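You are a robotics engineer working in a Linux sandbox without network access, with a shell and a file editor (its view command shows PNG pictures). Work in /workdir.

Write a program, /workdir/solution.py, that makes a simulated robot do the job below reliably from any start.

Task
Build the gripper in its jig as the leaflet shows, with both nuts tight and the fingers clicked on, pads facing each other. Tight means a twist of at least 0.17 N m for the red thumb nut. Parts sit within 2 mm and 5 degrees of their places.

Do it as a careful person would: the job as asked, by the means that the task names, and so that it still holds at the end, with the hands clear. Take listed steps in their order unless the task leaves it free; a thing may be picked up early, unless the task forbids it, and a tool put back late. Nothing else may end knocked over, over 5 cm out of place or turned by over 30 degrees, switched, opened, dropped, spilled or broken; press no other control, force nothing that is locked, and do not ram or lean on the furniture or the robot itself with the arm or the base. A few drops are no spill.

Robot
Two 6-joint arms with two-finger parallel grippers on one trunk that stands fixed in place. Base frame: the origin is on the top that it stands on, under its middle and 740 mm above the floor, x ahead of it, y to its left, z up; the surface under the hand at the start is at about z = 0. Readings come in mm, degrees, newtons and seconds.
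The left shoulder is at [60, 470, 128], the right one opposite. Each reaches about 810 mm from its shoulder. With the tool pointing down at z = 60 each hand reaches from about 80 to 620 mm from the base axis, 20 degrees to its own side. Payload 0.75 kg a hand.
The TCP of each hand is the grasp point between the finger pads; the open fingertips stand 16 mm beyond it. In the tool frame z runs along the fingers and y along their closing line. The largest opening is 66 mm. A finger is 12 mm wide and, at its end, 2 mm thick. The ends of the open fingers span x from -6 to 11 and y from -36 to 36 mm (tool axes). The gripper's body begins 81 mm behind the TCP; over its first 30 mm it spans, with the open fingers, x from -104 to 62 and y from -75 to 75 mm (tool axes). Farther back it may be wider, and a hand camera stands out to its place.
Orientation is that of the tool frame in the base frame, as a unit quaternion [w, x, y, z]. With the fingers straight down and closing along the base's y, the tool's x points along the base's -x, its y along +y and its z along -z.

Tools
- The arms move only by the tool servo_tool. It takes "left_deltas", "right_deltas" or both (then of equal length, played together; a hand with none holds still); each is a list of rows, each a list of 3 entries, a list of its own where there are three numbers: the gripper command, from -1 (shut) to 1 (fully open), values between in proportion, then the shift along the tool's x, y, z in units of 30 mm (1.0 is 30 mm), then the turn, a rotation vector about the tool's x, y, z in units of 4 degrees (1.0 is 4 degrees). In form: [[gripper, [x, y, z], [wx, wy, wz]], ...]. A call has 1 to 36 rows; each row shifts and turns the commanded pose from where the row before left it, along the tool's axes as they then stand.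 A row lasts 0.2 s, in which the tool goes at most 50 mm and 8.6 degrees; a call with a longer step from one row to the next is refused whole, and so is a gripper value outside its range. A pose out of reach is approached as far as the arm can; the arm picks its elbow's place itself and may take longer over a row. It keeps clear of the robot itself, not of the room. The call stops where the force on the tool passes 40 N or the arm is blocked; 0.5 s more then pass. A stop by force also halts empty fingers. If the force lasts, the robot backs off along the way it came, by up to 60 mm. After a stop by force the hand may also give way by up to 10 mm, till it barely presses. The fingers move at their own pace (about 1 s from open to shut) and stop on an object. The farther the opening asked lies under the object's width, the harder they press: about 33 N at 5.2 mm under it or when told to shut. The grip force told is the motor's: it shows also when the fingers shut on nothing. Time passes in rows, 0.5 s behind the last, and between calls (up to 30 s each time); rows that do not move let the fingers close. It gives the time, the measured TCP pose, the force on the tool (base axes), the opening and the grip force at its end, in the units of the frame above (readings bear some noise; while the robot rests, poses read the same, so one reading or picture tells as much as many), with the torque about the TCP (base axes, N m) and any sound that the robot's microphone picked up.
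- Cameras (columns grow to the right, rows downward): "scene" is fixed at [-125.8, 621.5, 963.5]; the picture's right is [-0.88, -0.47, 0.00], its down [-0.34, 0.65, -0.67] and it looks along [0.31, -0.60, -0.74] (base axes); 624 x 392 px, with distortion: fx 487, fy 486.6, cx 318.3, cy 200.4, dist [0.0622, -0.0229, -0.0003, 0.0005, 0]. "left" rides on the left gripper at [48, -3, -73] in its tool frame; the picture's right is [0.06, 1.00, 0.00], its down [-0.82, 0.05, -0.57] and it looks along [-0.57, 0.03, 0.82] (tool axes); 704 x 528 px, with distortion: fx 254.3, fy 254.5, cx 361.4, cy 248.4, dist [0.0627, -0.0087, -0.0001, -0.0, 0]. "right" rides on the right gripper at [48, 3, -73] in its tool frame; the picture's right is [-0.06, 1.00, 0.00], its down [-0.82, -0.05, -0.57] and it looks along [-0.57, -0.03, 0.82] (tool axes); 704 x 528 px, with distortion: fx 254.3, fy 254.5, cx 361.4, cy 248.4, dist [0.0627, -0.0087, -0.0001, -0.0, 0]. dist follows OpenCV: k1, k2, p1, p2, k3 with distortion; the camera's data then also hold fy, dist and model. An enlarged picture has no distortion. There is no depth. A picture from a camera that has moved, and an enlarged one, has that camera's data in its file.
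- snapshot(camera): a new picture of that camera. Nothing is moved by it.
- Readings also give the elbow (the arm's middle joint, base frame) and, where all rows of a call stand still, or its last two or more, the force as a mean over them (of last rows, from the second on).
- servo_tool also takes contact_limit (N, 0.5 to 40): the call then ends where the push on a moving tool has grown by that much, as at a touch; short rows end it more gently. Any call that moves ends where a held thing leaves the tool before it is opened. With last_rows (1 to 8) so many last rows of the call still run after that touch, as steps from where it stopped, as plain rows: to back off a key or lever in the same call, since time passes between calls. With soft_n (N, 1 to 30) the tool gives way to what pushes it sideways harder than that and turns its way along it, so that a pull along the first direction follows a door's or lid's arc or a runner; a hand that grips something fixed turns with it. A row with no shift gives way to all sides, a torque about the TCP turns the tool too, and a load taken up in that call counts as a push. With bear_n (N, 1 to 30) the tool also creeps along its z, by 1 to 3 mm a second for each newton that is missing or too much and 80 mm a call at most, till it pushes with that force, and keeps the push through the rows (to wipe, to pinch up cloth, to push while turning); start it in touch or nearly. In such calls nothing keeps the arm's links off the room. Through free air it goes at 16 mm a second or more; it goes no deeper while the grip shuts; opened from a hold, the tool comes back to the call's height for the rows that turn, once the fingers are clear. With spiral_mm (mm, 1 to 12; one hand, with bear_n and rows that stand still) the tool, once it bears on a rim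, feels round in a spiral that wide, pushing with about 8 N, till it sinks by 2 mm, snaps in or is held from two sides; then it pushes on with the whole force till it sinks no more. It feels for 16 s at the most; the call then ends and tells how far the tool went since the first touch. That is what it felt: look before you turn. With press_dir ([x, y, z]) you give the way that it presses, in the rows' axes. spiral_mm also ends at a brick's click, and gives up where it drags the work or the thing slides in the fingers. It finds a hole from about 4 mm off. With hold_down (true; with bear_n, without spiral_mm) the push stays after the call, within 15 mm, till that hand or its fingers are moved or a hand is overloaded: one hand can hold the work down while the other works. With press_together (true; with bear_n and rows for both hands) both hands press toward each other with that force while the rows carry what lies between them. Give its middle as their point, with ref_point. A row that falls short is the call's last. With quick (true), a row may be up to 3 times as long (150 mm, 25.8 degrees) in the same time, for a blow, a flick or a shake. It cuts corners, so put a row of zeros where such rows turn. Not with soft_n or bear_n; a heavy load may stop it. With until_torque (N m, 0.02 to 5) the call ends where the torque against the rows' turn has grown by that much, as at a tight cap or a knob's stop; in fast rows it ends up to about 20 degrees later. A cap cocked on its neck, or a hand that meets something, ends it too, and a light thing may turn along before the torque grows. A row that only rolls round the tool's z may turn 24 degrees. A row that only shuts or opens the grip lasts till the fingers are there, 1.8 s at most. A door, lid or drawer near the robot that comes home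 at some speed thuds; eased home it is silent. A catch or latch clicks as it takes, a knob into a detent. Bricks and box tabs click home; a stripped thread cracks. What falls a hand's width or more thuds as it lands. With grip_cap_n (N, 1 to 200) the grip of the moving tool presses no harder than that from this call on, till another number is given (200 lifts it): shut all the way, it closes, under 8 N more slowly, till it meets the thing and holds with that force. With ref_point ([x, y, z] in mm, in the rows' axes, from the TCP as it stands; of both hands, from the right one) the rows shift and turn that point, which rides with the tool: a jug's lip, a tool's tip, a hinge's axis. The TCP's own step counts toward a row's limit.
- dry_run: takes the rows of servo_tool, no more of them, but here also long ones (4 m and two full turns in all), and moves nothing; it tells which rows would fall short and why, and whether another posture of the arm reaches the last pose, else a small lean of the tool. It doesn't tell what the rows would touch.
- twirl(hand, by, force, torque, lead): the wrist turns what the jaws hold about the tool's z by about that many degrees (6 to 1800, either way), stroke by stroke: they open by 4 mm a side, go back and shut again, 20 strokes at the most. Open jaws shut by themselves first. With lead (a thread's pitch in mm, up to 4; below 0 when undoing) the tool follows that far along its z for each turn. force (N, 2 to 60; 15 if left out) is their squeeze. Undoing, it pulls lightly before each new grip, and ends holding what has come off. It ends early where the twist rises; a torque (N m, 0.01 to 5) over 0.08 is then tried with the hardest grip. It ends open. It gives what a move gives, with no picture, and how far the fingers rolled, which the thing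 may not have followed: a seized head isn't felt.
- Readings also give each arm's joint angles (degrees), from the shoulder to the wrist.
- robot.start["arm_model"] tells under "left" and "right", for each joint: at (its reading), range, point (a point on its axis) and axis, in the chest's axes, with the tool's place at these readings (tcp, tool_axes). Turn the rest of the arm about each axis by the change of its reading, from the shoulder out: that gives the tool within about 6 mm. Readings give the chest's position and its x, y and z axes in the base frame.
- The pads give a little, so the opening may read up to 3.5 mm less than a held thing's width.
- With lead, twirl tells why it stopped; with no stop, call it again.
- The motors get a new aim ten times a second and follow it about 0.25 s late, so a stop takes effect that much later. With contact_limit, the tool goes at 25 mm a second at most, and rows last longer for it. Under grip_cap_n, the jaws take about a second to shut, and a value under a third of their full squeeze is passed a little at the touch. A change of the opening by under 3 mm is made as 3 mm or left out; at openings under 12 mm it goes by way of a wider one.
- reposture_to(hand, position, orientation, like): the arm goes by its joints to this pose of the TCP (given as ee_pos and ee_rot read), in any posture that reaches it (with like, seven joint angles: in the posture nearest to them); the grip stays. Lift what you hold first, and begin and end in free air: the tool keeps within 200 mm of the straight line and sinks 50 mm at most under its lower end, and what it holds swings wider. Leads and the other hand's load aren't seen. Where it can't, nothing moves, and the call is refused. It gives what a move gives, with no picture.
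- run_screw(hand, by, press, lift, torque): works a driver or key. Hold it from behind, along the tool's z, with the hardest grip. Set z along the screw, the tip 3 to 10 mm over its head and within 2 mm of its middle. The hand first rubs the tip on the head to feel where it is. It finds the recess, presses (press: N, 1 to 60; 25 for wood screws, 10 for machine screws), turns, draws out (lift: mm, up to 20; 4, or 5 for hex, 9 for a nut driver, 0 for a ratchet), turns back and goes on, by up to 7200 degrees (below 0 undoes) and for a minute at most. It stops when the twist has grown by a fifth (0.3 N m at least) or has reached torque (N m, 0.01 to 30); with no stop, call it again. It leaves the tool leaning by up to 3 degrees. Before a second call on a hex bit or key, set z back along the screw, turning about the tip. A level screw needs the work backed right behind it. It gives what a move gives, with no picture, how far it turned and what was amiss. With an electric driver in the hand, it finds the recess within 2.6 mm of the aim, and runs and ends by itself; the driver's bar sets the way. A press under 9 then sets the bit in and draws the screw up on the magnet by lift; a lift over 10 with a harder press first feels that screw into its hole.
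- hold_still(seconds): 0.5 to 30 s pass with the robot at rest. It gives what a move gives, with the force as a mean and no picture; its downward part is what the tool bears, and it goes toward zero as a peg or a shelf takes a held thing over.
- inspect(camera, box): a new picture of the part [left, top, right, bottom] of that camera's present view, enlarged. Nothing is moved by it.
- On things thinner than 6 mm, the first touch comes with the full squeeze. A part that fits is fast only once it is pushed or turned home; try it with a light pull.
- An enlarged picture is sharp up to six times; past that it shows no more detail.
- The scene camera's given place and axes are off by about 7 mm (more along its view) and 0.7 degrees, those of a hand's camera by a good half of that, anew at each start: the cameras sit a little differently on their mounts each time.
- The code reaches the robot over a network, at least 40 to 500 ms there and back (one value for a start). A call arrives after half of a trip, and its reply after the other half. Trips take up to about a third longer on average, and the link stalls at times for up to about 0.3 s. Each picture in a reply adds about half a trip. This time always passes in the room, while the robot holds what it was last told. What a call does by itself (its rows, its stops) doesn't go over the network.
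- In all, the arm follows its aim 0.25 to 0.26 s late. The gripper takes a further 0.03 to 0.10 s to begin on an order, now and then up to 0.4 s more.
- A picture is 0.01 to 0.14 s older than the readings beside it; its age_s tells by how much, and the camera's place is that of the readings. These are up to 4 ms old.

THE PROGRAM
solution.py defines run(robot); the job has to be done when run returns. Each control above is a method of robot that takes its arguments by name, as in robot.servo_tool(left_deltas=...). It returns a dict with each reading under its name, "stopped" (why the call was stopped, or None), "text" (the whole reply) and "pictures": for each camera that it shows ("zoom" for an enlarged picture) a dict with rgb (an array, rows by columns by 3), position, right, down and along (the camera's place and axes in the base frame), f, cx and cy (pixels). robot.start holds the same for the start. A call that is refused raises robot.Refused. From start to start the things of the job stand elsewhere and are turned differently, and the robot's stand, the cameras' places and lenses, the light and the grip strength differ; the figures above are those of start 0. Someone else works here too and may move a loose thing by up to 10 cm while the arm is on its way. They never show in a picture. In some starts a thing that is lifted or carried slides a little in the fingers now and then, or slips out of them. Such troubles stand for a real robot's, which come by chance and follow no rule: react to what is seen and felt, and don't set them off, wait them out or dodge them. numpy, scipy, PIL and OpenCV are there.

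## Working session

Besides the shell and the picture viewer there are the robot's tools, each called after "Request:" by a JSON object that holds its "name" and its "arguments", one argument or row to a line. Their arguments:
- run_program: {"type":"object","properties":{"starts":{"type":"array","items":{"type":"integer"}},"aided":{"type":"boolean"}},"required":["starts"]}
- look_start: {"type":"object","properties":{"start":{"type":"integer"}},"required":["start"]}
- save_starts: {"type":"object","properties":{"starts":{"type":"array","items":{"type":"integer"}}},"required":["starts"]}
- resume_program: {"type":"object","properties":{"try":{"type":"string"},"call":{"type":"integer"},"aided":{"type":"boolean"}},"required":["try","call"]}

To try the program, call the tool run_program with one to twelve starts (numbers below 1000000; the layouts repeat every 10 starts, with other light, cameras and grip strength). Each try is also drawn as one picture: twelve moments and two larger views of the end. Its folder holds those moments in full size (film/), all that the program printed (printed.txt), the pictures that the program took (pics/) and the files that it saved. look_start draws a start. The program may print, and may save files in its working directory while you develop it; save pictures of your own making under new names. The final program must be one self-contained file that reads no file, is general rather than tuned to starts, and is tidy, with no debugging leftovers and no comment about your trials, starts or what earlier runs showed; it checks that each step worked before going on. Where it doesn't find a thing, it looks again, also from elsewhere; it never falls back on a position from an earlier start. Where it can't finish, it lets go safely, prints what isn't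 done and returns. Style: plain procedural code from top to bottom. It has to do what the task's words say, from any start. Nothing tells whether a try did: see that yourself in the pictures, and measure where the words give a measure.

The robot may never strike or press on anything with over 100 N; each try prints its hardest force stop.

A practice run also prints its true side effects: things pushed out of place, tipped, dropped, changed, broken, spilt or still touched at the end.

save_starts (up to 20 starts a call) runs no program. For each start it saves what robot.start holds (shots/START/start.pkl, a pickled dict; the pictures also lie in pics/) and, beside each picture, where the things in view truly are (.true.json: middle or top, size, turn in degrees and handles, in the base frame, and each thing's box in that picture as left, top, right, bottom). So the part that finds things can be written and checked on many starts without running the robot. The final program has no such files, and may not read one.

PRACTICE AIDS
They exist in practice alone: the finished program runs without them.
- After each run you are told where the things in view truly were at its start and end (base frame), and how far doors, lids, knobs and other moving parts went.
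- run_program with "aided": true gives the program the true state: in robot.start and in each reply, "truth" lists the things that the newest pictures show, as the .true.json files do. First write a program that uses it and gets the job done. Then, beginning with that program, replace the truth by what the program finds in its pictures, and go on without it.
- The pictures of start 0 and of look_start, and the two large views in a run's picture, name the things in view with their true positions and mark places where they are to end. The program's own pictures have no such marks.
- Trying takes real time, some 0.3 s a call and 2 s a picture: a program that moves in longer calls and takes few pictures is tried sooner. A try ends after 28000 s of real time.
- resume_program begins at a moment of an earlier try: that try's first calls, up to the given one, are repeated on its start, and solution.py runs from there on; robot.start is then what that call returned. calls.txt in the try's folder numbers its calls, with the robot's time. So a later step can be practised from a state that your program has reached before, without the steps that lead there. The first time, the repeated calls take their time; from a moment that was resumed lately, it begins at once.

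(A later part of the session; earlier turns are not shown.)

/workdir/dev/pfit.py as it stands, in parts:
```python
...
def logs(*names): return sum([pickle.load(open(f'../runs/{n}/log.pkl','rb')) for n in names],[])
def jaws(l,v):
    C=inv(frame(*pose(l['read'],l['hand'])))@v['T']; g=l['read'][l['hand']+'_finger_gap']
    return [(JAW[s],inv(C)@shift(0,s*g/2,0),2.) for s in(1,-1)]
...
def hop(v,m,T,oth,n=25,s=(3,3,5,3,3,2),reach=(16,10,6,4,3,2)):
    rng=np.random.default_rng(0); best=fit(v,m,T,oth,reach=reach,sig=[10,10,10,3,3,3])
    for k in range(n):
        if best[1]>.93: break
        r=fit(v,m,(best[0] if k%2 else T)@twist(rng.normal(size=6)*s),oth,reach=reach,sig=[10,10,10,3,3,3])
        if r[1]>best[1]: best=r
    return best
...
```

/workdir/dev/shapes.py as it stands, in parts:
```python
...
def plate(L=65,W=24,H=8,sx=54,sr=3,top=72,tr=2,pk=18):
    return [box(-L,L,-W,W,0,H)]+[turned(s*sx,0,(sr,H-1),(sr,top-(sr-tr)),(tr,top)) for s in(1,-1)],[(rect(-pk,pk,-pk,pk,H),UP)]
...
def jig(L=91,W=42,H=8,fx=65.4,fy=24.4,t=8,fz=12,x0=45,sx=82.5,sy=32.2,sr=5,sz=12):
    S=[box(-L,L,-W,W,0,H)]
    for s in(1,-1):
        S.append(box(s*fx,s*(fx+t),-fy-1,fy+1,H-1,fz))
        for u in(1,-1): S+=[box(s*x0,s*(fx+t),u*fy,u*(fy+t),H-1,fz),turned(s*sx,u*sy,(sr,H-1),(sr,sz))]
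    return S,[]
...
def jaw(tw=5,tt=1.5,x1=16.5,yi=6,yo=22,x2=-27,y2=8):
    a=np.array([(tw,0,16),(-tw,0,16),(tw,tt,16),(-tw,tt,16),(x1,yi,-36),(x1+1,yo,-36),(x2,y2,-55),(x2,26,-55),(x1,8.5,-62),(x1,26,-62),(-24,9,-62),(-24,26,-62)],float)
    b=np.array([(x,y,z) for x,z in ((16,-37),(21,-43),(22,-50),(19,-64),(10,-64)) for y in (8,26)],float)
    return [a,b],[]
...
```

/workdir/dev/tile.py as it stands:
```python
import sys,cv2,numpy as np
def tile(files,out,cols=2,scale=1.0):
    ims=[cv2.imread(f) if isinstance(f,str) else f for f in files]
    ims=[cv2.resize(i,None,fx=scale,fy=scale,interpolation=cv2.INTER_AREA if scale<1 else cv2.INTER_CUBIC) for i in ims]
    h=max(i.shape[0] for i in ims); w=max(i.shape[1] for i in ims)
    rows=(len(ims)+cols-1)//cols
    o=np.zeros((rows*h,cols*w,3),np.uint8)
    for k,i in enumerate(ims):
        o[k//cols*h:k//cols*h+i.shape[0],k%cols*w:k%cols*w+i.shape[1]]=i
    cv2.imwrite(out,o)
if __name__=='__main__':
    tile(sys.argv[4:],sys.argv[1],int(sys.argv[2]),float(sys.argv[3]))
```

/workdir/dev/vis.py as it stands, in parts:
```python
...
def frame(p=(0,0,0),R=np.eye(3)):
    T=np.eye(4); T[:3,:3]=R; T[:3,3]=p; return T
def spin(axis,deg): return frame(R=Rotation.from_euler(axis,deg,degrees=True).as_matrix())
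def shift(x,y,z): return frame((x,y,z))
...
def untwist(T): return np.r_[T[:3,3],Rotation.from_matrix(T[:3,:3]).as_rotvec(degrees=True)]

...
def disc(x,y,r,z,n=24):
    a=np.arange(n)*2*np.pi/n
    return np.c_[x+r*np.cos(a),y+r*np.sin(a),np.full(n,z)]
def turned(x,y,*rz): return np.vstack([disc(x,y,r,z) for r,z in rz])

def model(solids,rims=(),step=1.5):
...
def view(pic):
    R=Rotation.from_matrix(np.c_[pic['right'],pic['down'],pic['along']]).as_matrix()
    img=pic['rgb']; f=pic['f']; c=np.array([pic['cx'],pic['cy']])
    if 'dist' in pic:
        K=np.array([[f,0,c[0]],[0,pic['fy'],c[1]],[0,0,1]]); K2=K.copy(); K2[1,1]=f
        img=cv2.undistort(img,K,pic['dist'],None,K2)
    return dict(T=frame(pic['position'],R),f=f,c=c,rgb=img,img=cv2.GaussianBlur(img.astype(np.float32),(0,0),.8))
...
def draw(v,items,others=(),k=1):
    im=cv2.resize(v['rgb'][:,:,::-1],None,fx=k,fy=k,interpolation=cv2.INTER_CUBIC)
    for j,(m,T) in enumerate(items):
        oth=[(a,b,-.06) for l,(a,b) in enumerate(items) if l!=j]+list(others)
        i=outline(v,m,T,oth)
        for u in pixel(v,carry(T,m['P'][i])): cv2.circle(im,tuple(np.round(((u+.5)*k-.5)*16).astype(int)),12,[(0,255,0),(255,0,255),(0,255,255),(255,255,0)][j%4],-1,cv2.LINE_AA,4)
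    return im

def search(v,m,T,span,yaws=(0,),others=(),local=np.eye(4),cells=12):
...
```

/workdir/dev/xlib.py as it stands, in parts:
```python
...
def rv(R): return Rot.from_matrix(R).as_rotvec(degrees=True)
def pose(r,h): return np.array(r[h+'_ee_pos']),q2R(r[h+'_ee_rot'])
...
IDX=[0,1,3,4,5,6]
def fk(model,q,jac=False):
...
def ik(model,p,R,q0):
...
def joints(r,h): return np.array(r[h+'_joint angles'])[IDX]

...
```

```bash
cd /workdir/dev; export OPENBLAS_NUM_THREADS=1; cat > e3.py <<'E'
from xlib import *
import sys,cv2
D=pickle.load(open(f'../runs/011_start{sys.argv[1]}/log.pkl','rb')); L=D['L']; M=D['M']
im=np.full((4*230,6*280,3),255,np.uint8)
row=0
for h in ('left','right'):
  for part in (L[:70],L[70:]):
    qc=np.array([ik(M[h],*l['C'][h],joints(l['r'],h))[0] for l in part]); qr=np.array([ik(M[h],*pose(l['r'],h),joints(l['r'],h))[0] for l in part])
    creep=np.array([ik(M[h],*pose(l['r2'],h),joints(l['r'],h))[0]-qr[i] for i,l in enumerate(part) if l['r2']])
    cp=np.array([pose(l['r2'],h)[0]-pose(l['r'],h)[0] for l in part if l['r2']])
    print(h,qr.mean(0),'creep rms',np.sqrt((creep**2).mean(0)),np.sqrt((cp**2).mean(0)))
    q2=np.array([ik(M[h],*pose(l['r2'] or l['r'],h),joints(l['r'],h))[0] for l in part])
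    for j in range(6):
        X_=qc[1:,j]-q2[:-1,j]; Y=qr[1:,j]-q2[:-1,j]
        ox,oy=j*280+140,row*230+115; k=55
        cv2.line(im,(ox-135,oy),(ox+135,oy),(200,200,200)); cv2.line(im,(ox,oy-110),(ox,oy+110),(200,200,200))
        for t in(-2,-1,1,2): cv2.line(im,(ox+t*k,oy-4),(ox+t*k,oy+4),(0,0,0))
        for a,b,l in zip(X_,Y,part[1:]):
            if abs(a)<2.5 and abs(b)<2: cv2.circle(im,(int(ox+a*k),int(oy-b*k)),2,(255,0,0) if l['n']==1 else (0,0,255),-1)
    row+=1
cv2.imwrite('../v/a.png',im)
E
python e3.py 6; python e3.py 5
```

```text
left [ 54.2   23.24  78.21  -0.64  79.73 -16.11] creep rms [0.05 0.07 0.15 0.07 0.13 0.13] [0.37 0.29 0.59]
left [ 49.51 -22.87 132.14  -0.14  71.57 -20.63] creep rms [0.19 0.07 0.13 0.09 0.09 0.17] [0.62 0.48 0.49]
right [ 38.78  16.99  87.83  -1.98  75.77 -31.53] creep rms [0.05 0.06 0.14 0.08 0.13 0.06] [0.4  0.38 0.57]
right [72.18 24.09 77.07 -1.23 80.59  2.22] creep rms [0.06 0.09 0.21 0.09 0.13 0.1 ] [0.46 0.53 0.71]
left [ 54.08  22.96  78.37  -0.48  79.5  -16.16] creep rms [0.05 0.06 0.13 0.1  0.1  0.11] [0.32 0.33 0.55]
left [ 49.39 -23.04 132.3    0.06  71.24 -20.78] creep rms [0.12 0.11 0.12 0.07 0.1  0.11] [0.54 0.5  0.4 ]
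right [ 38.48  16.52  88.01  -0.91  75.55 -31.98] creep rms [0.04 0.06 0.13 0.07 0.08 0.1 ] [0.42 0.35 0.4 ]
right [72.07 23.36 76.88 -0.67 80.56  2.11] creep rms [0.05 0.07 0.16 0.08 0.12 0.06] [0.35 0.45 0.62]
```

View /workdir/v/a.png

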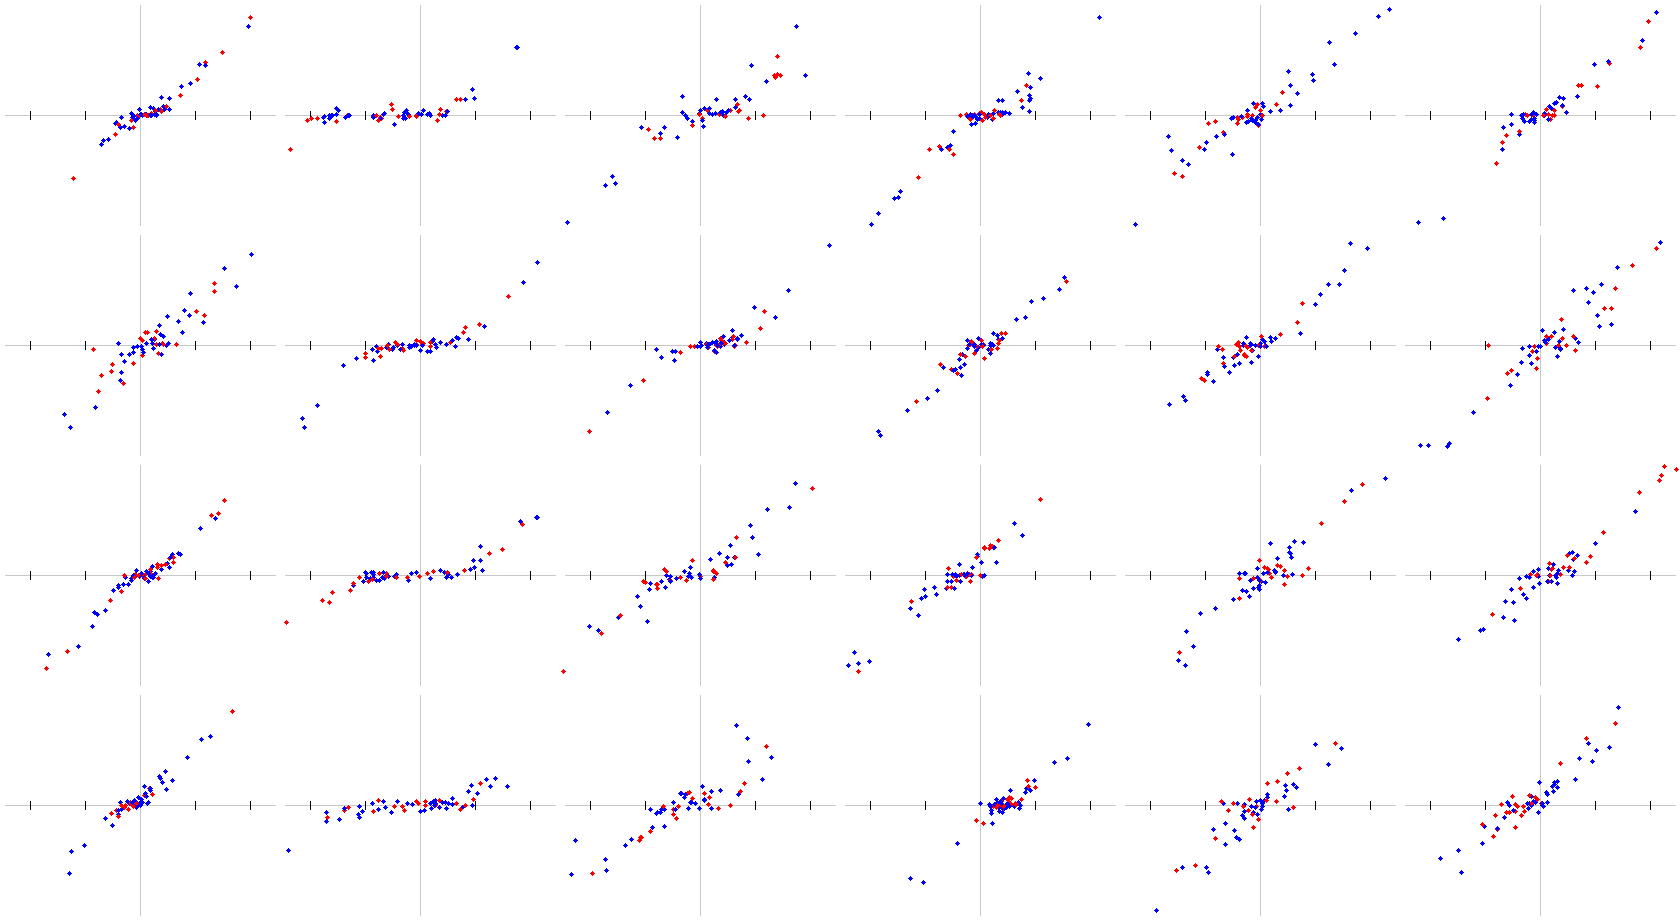

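```bash
cd /workdir/dev; export OPENBLAS_NUM_THREADS=1; cat > e4.py <<'E'
from xlib import *
import sys
from scipy.optimize import least_squares
def ev(q,a,T,b,ts,tf):
    e=a-q; 
    for k in range(20):
        dt=T/20; s=np.clip(e,-b,b); e=e-s*(1-np.exp(-dt/ts))-(e-s)*(1-np.exp(-dt/tf))
    return a-e
for st in sys.argv[1:]:
  D=pickle.load(open(f'../runs/011_start{st}/log.pkl','rb')); L=D['L']; M=D['M']
  print('dt',np.median([b['r']['time_s']-(a['r2'] or a['r'])['time_s'] for a,b in zip(L,L[1:]) if b['n']==1]))
  for h in ('left','right'):
   for part in (L[:70],L[70:]):
    I=lambda P,l: ik(M[h],*P,joints(l['r'],h))[0]
    qc=np.array([I(l['C'][h],l) for l in part]); qr=np.array([I(pose(l['r'],h),l) for l in part]); q2=np.array([I(pose(l['r2'] or l['r'],h),l) for l in part])
    t1=np.array([l['r']['time_s'] for l in part]); t2=np.array([(l['r2'] or l['r'])['time_s'] for l in part]); n=np.array([l['n'] for l in part])
    P=[];E=[];E2=[]
    for j in range(6):
        def f(x):
            b,ts,tf,s=x; Tm=.45+.1*n[1:]; q=ev(q2[:-1,j],qc[:-1,j]+s,t1[1:]-t2[:-1]-Tm,b,ts,tf); q=ev(q,qc[1:,j]+s,Tm,b,ts,tf)
            return np.r_[qr[1:,j]-q,(q2[:,j]-ev(qr[:,j],qc[:,j]+s,t2-t1,b,ts,tf))[t2>t1]]
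        r=least_squares(f,[.5,4,.1,0],bounds=([.05,.3,.02,-3],[3,100,1,3])); P.append(r.x); E.append(r.fun[:69]); E2.append(r.fun[69:])
    E=np.array(E).T; J=fk(M[h],qr.mean(0),True)[2]
    print(h,'b,ts,tf,s',*np.array(P).T.round(2)); print('   rms',E.std(0),'cart',(E@J.T).std(0),'hold',np.array(E2).std(1),(np.array(E2).T@J.T).std(0))
E
python e4.py 5 6
```

```text
dt 0.8000000000000114
left b,ts,tf,s [0.23 1.2  0.56 0.29 0.35 0.25] [ 11.96  36.34   9.77  15.29  26.12 100.  ] [0.1  0.18 0.14 0.13 0.02 0.14] [-0.07  0.7  -0.17 -0.18  0.16 -0.03]
   rms [0.08 0.07 0.22 0.13 0.24 0.14] cart [0.58 0.56 0.97 0.14 0.13 0.12] hold [0.04 0.04 0.15 0.09 0.12 0.11] [0.45 0.21 0.65 0.08 0.1  0.1 ]
left b,ts,tf,s [0.24 0.77 0.6  0.2  0.3  0.24] [ 10.1   16.68   7.58 100.    11.11 100.  ] [0.14 0.15 0.08 0.16 0.16 0.13] [-0.19  0.05 -0.12 -0.07  0.12 -0.13]
   rms [0.21 0.08 0.1  0.11 0.15 0.26] cart [0.62 0.61 0.61 0.12 0.12 0.13] hold [0.12 0.08 0.08 0.07 0.09 0.15] [0.34 0.39 0.29 0.09 0.06 0.08]
right b,ts,tf,s [0.18 1.15 0.44 0.18 0.24 0.23] [100.    37.94  14.81 100.   100.    43.27] [0.13 0.11 0.16 0.17 0.12 0.1 ] [-0.1   0.21  0.21  0.38 -0.11 -0.19]
   rms [0.1  0.1  0.17 0.13 0.22 0.15] cart [0.74 0.61 0.72 0.14 0.17 0.13] hold [0.06 0.07 0.11 0.09 0.14 0.11] [0.38 0.44 0.37 0.08 0.11 0.12]
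right b,ts,tf,s [0.12 1.22 0.48 0.17 0.23 0.23] [12.34 38.27 14.32 10.78 31.84 18.9 ] [0.17 0.29 0.24 0.19 0.19 0.17] [ 0.15  0.16  0.33 -0.46 -0.06  0.29]
   rms [0.09 0.1  0.3  0.11 0.24 0.16] cart [0.73 0.88 1.3  0.18 0.13 0.15] hold [0.04 0.06 0.17 0.07 0.13 0.09] [0.3  0.5  0.66 0.1  0.07 0.07]
dt 1.0
left b,ts,tf,s [0.22 1.12 0.47 0.27 0.28 0.3 ] [ 25.44  33.15  12.94  31.91  51.45 100.  ] [0.16 0.19 0.24 0.03 0.16 0.14] [ 0.05  0.93 -0.29 -0.31  0.39 -0.04]
   rms [0.11 0.1  0.19 0.11 0.18 0.17] cart [0.73 0.62 0.77 0.13 0.11 0.14] hold [0.05 0.05 0.12 0.07 0.12 0.11] [0.28 0.35 0.34 0.08 0.07 0.08]
left b,ts,tf,s [0.22 0.73 0.52 0.2  0.26 0.31] [17.97 29.06  7.87 10.58  9.97 20.48] [0.03 0.21 0.22 0.14 0.19 0.06] [-0.08  0.2  -0.32 -0.27  0.44  0.01]
   rms [0.17 0.11 0.11 0.11 0.13 0.25] cart [0.51 0.62 0.61 0.13 0.13 0.14] hold [0.13 0.05 0.05 0.09 0.09 0.15] [0.29 0.3  0.22 0.1  0.09 0.08]
right b,ts,tf,s [0.21 1.01 0.48 0.2  0.26 0.31] [ 53.34  39.15   7.04  55.19  12.62 100.  ] [0.11 0.16 0.17 0.08 0.12 0.1 ] [ 0.2   0.67  0.03 -0.71  0.14  0.26]
   rms [0.1  0.08 0.18 0.13 0.18 0.17] cart [0.75 0.65 0.82 0.13 0.16 0.14] hold [0.09 0.04 0.12 0.1  0.14 0.1 ] [0.48 0.45 0.55 0.07 0.1  0.1 ]
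right b,ts,tf,s [0.2  1.18 0.58 0.13 0.34 0.24] [  7.51  35.54   7.13 100.    23.5  100.  ] [0.02 0.16 0.17 0.19 0.19 0.12] [ 0.29  1.06  0.47 -1.02  0.01  0.38]
   rms [0.09 0.08 0.18 0.11 0.17 0.18] cart [0.59 0.71 0.82 0.17 0.12 0.13] hold [0.04 0.04 0.11 0.1  0.09 0.08] [0.37 0.38 0.49 0.1  0.09 0.07]
```

```bash
cd /workdir/dev; export OPENBLAS_NUM_THREADS=1; cat > e5.py <<'E'
from pfit import *
from xlib import fk,joints,IDX,ik,rv
for s in (0,4,9):
  D=pickle.load(open(f'jig{s}.pkl','rb'))
  for h in ('left','right'):
    C=[inv(frame(*pose(d['read'],h)))@d['cam'] for d in D if d['hand']==h]
    E=np.array([untwist(c@inv(C[0])) for c in C]); print(s,h,E.std(0))
D=pickle.load(open(f'../runs/011_start5/log.pkl','rb')); L=D['L']; M=D['M']; h='left'
for l in L[:24]:
    if l['r2']: print(l['size'],pose(l['r2'],h)[0]-pose(l['r'],h)[0],rv(pose(l['r2'],h)[1]@pose(l['r'],h)[1].T),joints(l['r2'],h)-joints(l['r'],h))
E=np.array([np.r_[pose(l['r'],h)[0]-fk(M[h],joints(l['r'],h))[0],rv(pose(l['r'],h)[1]@fk(M[h],joints(l['r'],h))[1].T)] for l in L]); print(E.mean(0),E.std(0))
l=logs('010_start0')[3]; print({k:v for k,v in l['pic'].items() if k!='rgb'})
print(L[5]['r']['text'])
E
python e5.py
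```

```text
0 left [0.22 0.14 0.11 0.04 0.05 0.05]
0 right [0.59 0.55 0.16 0.05 0.06 0.05]
4 left [0.19 0.22 0.19 0.09 0.06 0.05]
4 right [0.51 0.64 0.2  0.07 0.1  0.05]
9 left [0.12 0.14 0.18 0.05 0.05 0.04]
9 right [0.52 0.62 0.23 0.04 0.06 0.05]
1.5 [ 0.4 -0.4  0.1] [-0.09  0.07 -0.  ] [ 0.   0.  -0.1  0.   0.   0. ]
1.5 [-1.1  0.4 -0.9] [0.13 0.19 0.  ] [0.1 0.  0.2 0.  0.  0.1]
1.5 [ 0.   0.3 -0.1] [0.16 0.03 0.  ] [0.  0.  0.1 0.  0.  0. ]
1.5 [ 0.1 -0.2  0.5] [-0.07 -0.09 -0.  ] [0.  0.  0.  0.  0.  0.1]
0.5 [ 0.2 -0.5  0.3] [-0.07 -0.09 -0.  ] [ 0.1  0.1 -0.2  0.   0.   0. ]
1.5 [ 0.  -0.5  0.2] [-0.19  0.13  0.09] [ 0.   0.  -0.1  0.1  0.   0. ]
1.5 [-0.2 -0.4  0.3] [ 0.09 -0.06  0.25] [ 0.1  0.   0.  -0.1  0.   0.3]
10.0 [0.3 0.3 0.9] [ 0.    0.   -0.09] [ 0.   0.  -0.1 -0.1  0.1  0. ]
[-0.04 -0.01  0.07 -0.01 -0.   -0.01] [0.24 0.22 0.27 0.07 0.06 0.06]
{'position': array([194.7, -50.9, 177.5]), 'right': array([ 0.75, -0.66, -0.  ]), 'down': array([-0.55, -0.63,  0.56]), 'along': array([-0.37, -0.41, -0.83]), 'f': 489.3, 'cx': 411.0, 'cy': 456.8, 'age_s': 0.041}
time_s: 18.0
left_ee_pos: [327.8, 104.2, 120.5]
left_ee_rot: [-0.004, 0.578, 0.816, 0.007]
left_wrist_force: [5.6, -6.9, 4.2]
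left_torque: [0.16, 0.19, 0.03]
left_finger_gap: 65.9
left_grasp_force: 0.1
left_joint angles: [54.1, 21.1, 0.0, 81.7, -0.7, 78.0, -16.4]
left_elbow: [155.8, 336.9, 385.9]
right_ee_pos: [401.8, -199.1, 135.0]
right_ee_rot: [0.008, -0.568, 0.823, -0.003]
right_wrist_force: [4.1, 2.4, 1.2]
right_torque: [0.03, -0.07, 0.01]
right_finger_gap: 65.9
right_grasp_force: 0.0
right_joint angles: [38.6, 16.0, 0.0, 86.5, -0.4, 76.5, -30.6]
right_elbow: [169.9, -383.0, 400.0]
left joints allow a turn about the tool's z of: [150.0, -190.0]
right joints allow a turn about the tool's z of: [200.0, -140.0]
chest position: [-0.1, 0.1, 127.9]
chest axes: [[1.0, 0.0, 0.0], [0.0, 1.0, 0.0], [0.0, 0.0, 1.0]]
```

```bash
cd /workdir/dev; export OPENBLAS_NUM_THREADS=1; cat > e6.py <<'E'
from pfit import *
from xlib import fk,joints,IDX,ik,rv
for s in (0,4,9):
  D=pickle.load(open(f'jig{s}.pkl','rb'))
  for h in ('left','right'):
    T=[frame(*pose(d['read'],h)) for d in D if d['hand']==h]; c=np.array([d['cam'][:3,3] for d in D if d['hand']==h])
    A=np.vstack([np.c_[t[:3,:3],np.eye(3)[:,:2]] for t in T]); b=(c-np.array([t[:3,3] for t in T])).ravel()
    x=np.linalg.lstsq(A,b)[0]; print(s,h,x,(A@x-b).reshape(-1,3).std(0))
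im=np.full((4*230,6*280,3),255,np.uint8); row=0
for st in (6,5):
 D=pickle.load(open(f'../runs/011_start{st}/log.pkl','rb')); L=D['L']; M=D['M']; row=0
 for h in ('left','right'):
  for part in (L[:70],L[70:]):
    qc=np.array([ik(M[h],*l['C'][h],joints(l['r'],h))[0] for l in part]); qr=np.array([ik(M[h],*pose(l['r'],h),joints(l['r'],h))[0] for l in part])
    tau=np.array([(fk(M[h],q,True)[2]*np.r_[[180/np.pi/1000]*3,1,1,1][:,None]).T@np.r_[l['r'][h+'_wrist_force'],l['r'][h+'_torque']] for q,l in zip(qr,part)])
    o=[]
    for j in range(6):
        X_=qc[:,j]-qr[:,j]; Y=tau[:,j]; a=np.polyfit(X_,Y,1); o.append((a[0],a[1]/a[0],(Y-np.polyval(a,X_)).std()/abs(a[0]),Y.std()))
        ox,oy=j*280+140,row*230+115
        if st==5:
          for k,(x_,y_) in enumerate(zip(X_,Y)): cv2.circle(im,(int(ox+x_*70),int(oy-y_/Y.std()*40)),2,(255-k*3,0,k*3),-1)
    print(h,*np.array(o).T); row+=1
cv2.imwrite('../v/a.png',im)
E
python e6.py
```

```text
0 left [ 47.63  -2.85 -73.38  -0.     0.13] [0.16 0.18 0.12]
0 right [ 47.82   2.83 -72.34  -0.9    0.39] [0.15 0.15 0.1 ]
4 left [ 47.76  -2.8  -73.34  -0.11  -0.02] [0.24 0.13 0.19]
4 right [ 47.73   2.86 -72.18  -0.88  -0.31] [0.21 0.16 0.15]
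9 left [ 47.73  -2.81 -73.4    0.02   0.  ] [0.14 0.15 0.18]
9 right [ 47.77   2.83 -72.34   0.74   0.48] [0.19 0.17 0.24]
left [-0.53  0.12 -4.46 -0.1   2.2  -0.  ] [ 0.    2.67 -0.29 -0.27  0.27  0.9 ] [0.51 9.27 0.34 1.19 0.68 6.62] [0.29 1.1  2.68 0.13 1.63 0.03]
left [-0.34  0.07 -4.16  0.01 -0.73 -0.03] [ 0.    0.8  -0.31  0.75  0.74 -0.24] [ 0.47  7.14  0.19 18.05  1.25  1.2 ] [0.18 0.47 1.8  0.16 0.92 0.03]
right [-0.43  0.21 -5.42 -0.07  0.78 -0.04] [ 0.25  2.39  0.01 -0.33 -0.06  0.52] [0.49 4.26 0.26 1.78 2.   0.8 ] [0.23 0.91 2.68 0.13 1.59 0.03]
right [-0.86  0.24 -4.58 -0.15  1.9  -0.06] [ 0.32  2.08  0.43 -0.74  0.04  0.48] [0.32 4.65 0.32 0.88 0.79 0.41] [0.32 1.12 2.73 0.14 1.64 0.03]
left [-0.45 -0.05 -4.22 -0.16  1.21 -0.05] [-0.09 -2.03 -0.12 -0.24 -0.09 -0.07] [ 0.52 23.36  0.41  0.73  1.28  0.54] [0.25 1.12 2.63 0.12 1.61 0.03]
left [-0.25  0.01 -3.81 -0.04 -0.7  -0.03] [-0.03  7.09 -0.16 -0.09  0.47 -0.43] [ 0.78 35.7   0.26  4.59  1.3   0.9 ] [0.21 0.46 1.71 0.18 0.93 0.02]
right [-0.55  0.38 -5.33 -0.04 -1.45 -0.03] [-0.12  1.32  0.23  0.69  0.08  0.09] [0.48 2.09 0.33 3.6  1.19 0.84] [0.28 0.85 2.89 0.13 1.77 0.03]
right [-0.21  0.22 -3.26 -0.1   0.71 -0.03] [0.65 1.44 0.26 0.   0.02 0.34] [1.12 4.63 0.68 1.1  2.47 0.88] [0.24 1.04 2.83 0.12 1.77 0.02]
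```

View /workdir/v/a.png

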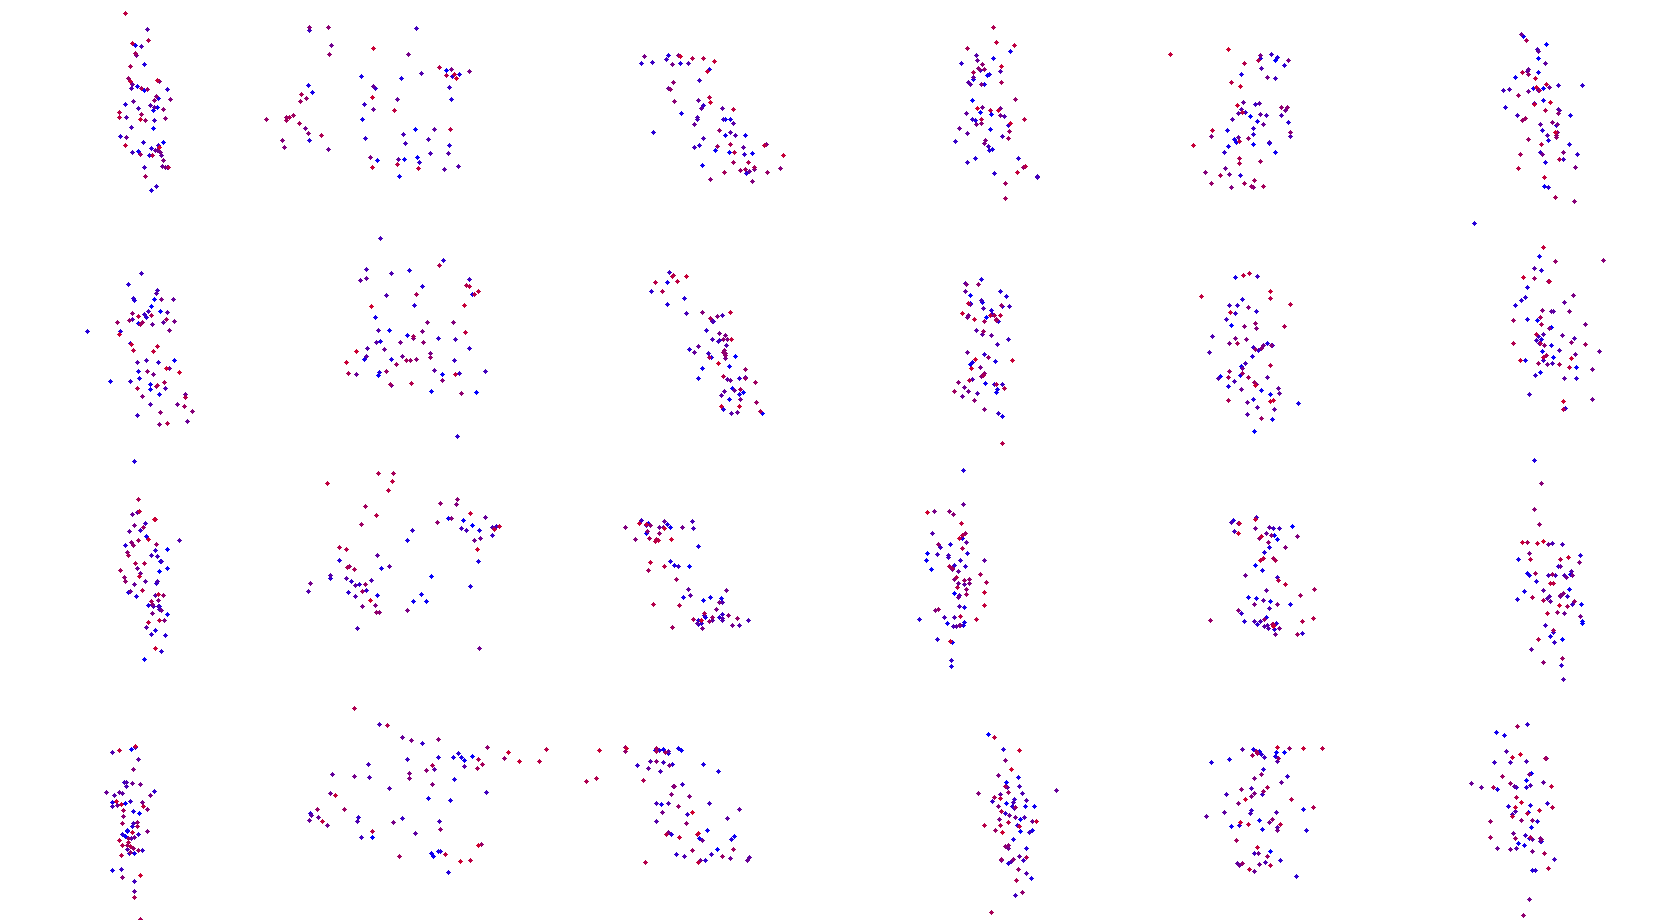

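```bash
cd /workdir/dev; export OPENBLAS_NUM_THREADS=1; cat > e7.py <<'E'
from xlib import *
for st in (5,):
 D=pickle.load(open(f'../runs/011_start{st}/log.pkl','rb')); L=D['L']; M=D['M']
 for h in ('left','right'):
  for part in (L[:70],L[70:]):
    qc=np.array([ik(M[h],*l['C'][h],joints(l['r'],h))[0] for l in part]); qr=np.array([ik(M[h],*pose(l['r'],h),joints(l['r'],h))[0] for l in part])
    W=np.array([np.r_[l['r'][h+'_wrist_force'],l['r'][h+'_torque']] for l in part])
    A=np.c_[W,np.ones(70),np.arange(70)/70]; x=np.linalg.lstsq(A,qc-qr)[0]; E=qc-qr-A@x
    J=fk(M[h],qr.mean(0),True)[2]; C=E@J.T
    print(h,'lead sd',(qc-qr).std(0),'res',E.std(0),'cart',C.std(0),'autocorr',np.array([np.corrcoef(c[1:],c[:-1])[0,1] for c in C.T]))
    print('    sv',np.linalg.svd((W-W.mean(0))*[1,1,1,10,10,10])[1]/70**.5)
  sz=np.array([l['size'] for l in part])
  for s in (.5,1.5,4,10): print(s,C[sz==s].std(0))
E
python e7.py
```

```text
left lead sd [0.19 0.84 0.47 0.26 0.34 0.25] res [0.12 0.22 0.28 0.16 0.26 0.18] cart [0.89 0.65 1.7  0.21 0.2  0.14] autocorr [0.31 0.14 0.13 0.15 0.13 0.04]
    sv [8.93 2.46 1.22 0.72 0.51 0.27]
left lead sd [0.28 0.55 0.36 0.2  0.28 0.32] res [0.24 0.19 0.17 0.15 0.21 0.26] cart [0.55 0.65 0.92 0.18 0.16 0.14] autocorr [0.02 0.08 0.36 0.18 0.25 0.21]
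    sv [4.66 2.94 1.32 1.02 0.52 0.23]
0.5 [0.43 0.59 0.81 0.12 0.13 0.08]
1.5 [0.62 0.66 0.73 0.18 0.17 0.14]
4 [0.47 0.32 0.99 0.22 0.16 0.15]
10 [0.49 0.89 1.19 0.2  0.15 0.17]
right lead sd [0.19 0.8  0.43 0.2  0.28 0.24] res [0.16 0.2  0.2  0.17 0.2  0.2 ] cart [0.86 0.88 1.48 0.16 0.21 0.18] autocorr [0.25 0.3  0.16 0.05 0.1  0.43]
    sv [9.29 1.95 1.08 0.7  0.56 0.24]
right lead sd [0.14 0.82 0.54 0.19 0.32 0.25] res [0.13 0.22 0.35 0.17 0.27 0.22] cart [0.96 0.77 1.37 0.2  0.18 0.19] autocorr [0.27 0.49 0.21 0.21 0.23 0.33]
    sv [9.74 2.02 0.86 0.61 0.55 0.22]
0.5 [0.77 0.51 1.21 0.18 0.15 0.16]
1.5 [0.88 0.59 1.56 0.2  0.17 0.14]
4 [0.77 0.93 1.19 0.24 0.18 0.23]
10 [1.37 1.02 1.24 0.17 0.17 0.21]
```

```bash
cd /workdir/dev; export OPENBLAS_NUM_THREADS=1; for s in 2 3 5 7 8; do python e2.py $s no | head -1; done; cat > e8.py <<'E'
from pfit import *
J=model(*jig(L=92,fx=65.5,fy=24.5,t=7.6,fz=13.6,sx=83,sy=32,sz=13.2),step=2.5)
ims=[]
for s,c,k in ((3,(69,0),0),(8,(72,-5),0),(6,(68,5),0)):
    l=[l for l in logs(f'010_start{s}') if l['tag']=='jig'][k]; v=view(l['pic']); oth=jaws(l,v)
    T=inv(v['T'])@shift(*c,0)@spin('z',90); T,sc=search(v,J,T,30,(-8,-4,0,4,8),oth); T,q=hop(v,J,T,oth,n=10)
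    PL=model(*plate(H=12.5,sx=53))
    ims.append(draw(v,[(J,T),(PL,T@shift(0,0,8))],oth)); print(q,untwist(v['T']@T))
tile(ims,'../v/a.png',3,.85)
E
python e8.py
```

```text
jig [77.94  2.58 90.58]
jig [67.84 -1.31 89.21]
jig [79.39  0.95 88.84]
jig [75.22 -0.72 90.02]
jig [68.21 -0.62 90.74]
0.8935015649575317 [78.14 14.36 -0.18  2.21 -0.29 91.39]
0.8969776939121769 [78.05 -6.07 -0.14 -1.83 -0.27 90.94]
0.8788428797157202 [65.67  1.01  3.15  3.1   2.74 90.4 ]
```

View /workdir/v/a.png

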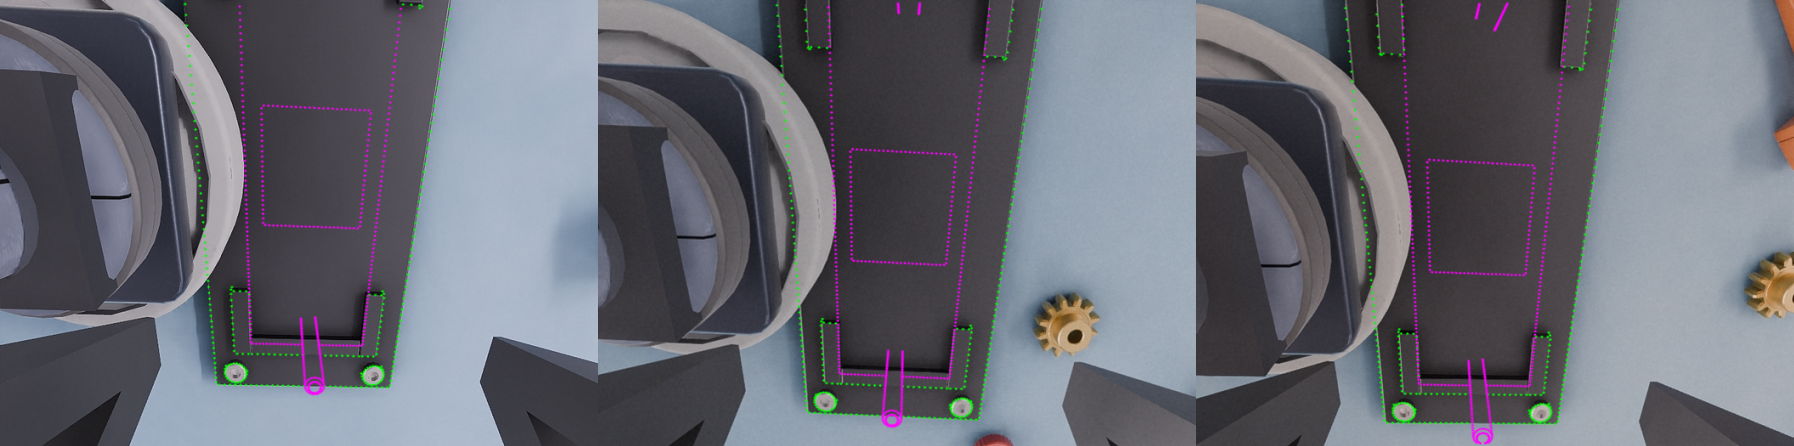

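```bash
cd /workdir/dev; df -h /workdir | tail -1; export OPENBLAS_NUM_THREADS=1; cat > e9.py <<'E'
from pfit import *
def lean(r,z,k=.27,z0=80): return disc(-k*(z-z0),0,r,z,12)
def hand(gap):
    S=[p*[1,s,1]+[0,s*gap/2,0] for s in(1,-1) for p in jaw()[0]]
    S+=[box(-24,20,s*(gap/2+8),s*(gap/2+40),-85,-60) for s in(1,-1)]
    S+=[box(-20,20,-65,65,-105,-81),box(-25,25,-25,25,-160,-100),box(-104,-55,-22,22,-130,-81),box(36,62,-12,12,-85,-60),box(-25,25,-30,30,-215,-160)]
    return model(S)
L=[l for l in logs('008_start5') if l['hand']=='left']; ims=[]
for l in L[:2]:
    v=view(l['pic']); T=inv(v['T'])@frame(*l['other']); m=hand(66)
    J=model([p*[1,s,1]+[0,s*33,0] for s in(1,-1) for p in jaw()[0][:1]])
    T2,sc=search(v,J,T@spin('x',90) if l['tag']=='grip0' else T@spin('y',90),24,(0,),(),spin('x',-90) if l['tag']=='grip0' else spin('y',-90))
    T=T2@(spin('x',-90) if l['tag']=='grip0' else spin('y',-90))
    v['rgb']=(255*(v['rgb']/255.)**.6).astype(np.uint8)
    ims.append(draw(v,[(m,T)],k=3)[240:1020,660:1320])
MAST=model([turned(0,0,(44.5,0),(44.5,45)),box(-30,30,-30,30,40,62),turned(0,0,(30,60),(30,90)),box(-22,22,-24,24,88,115),np.vstack([lean(16,100),lean(16,600)])])
J=model(*jig(L=92,fx=65.5,fy=24.5,t=7.6,fz=13.6,sx=83,sy=32,sz=13.2),step=2.5)
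for l in logs('009_start5')[1:]:
    v=view(l['pic']); oth=jaws(l,v); W=shift(79.4,1,0)@spin('z',88.8)
    T,sc=search(v,J,inv(v['T'])@W,20,(-4,0,4),oth); T,q=hop(v,J,T,oth,n=10); print(q)
    ims.append(draw(v,[(MAST,T@inv(W))],oth))
a=np.hstack(ims[:2]); b=np.vstack(ims[2:]); b=cv2.resize(b,(int(b.shape[1]*780/b.shape[0]),780))
cv2.imwrite('../v/a.png',np.hstack([a,b]))
E
python e9.py
```

```text
/dev/vda        252G  2.2G   80G   3% /
0.9258144537503474
0.6485120397572158
```

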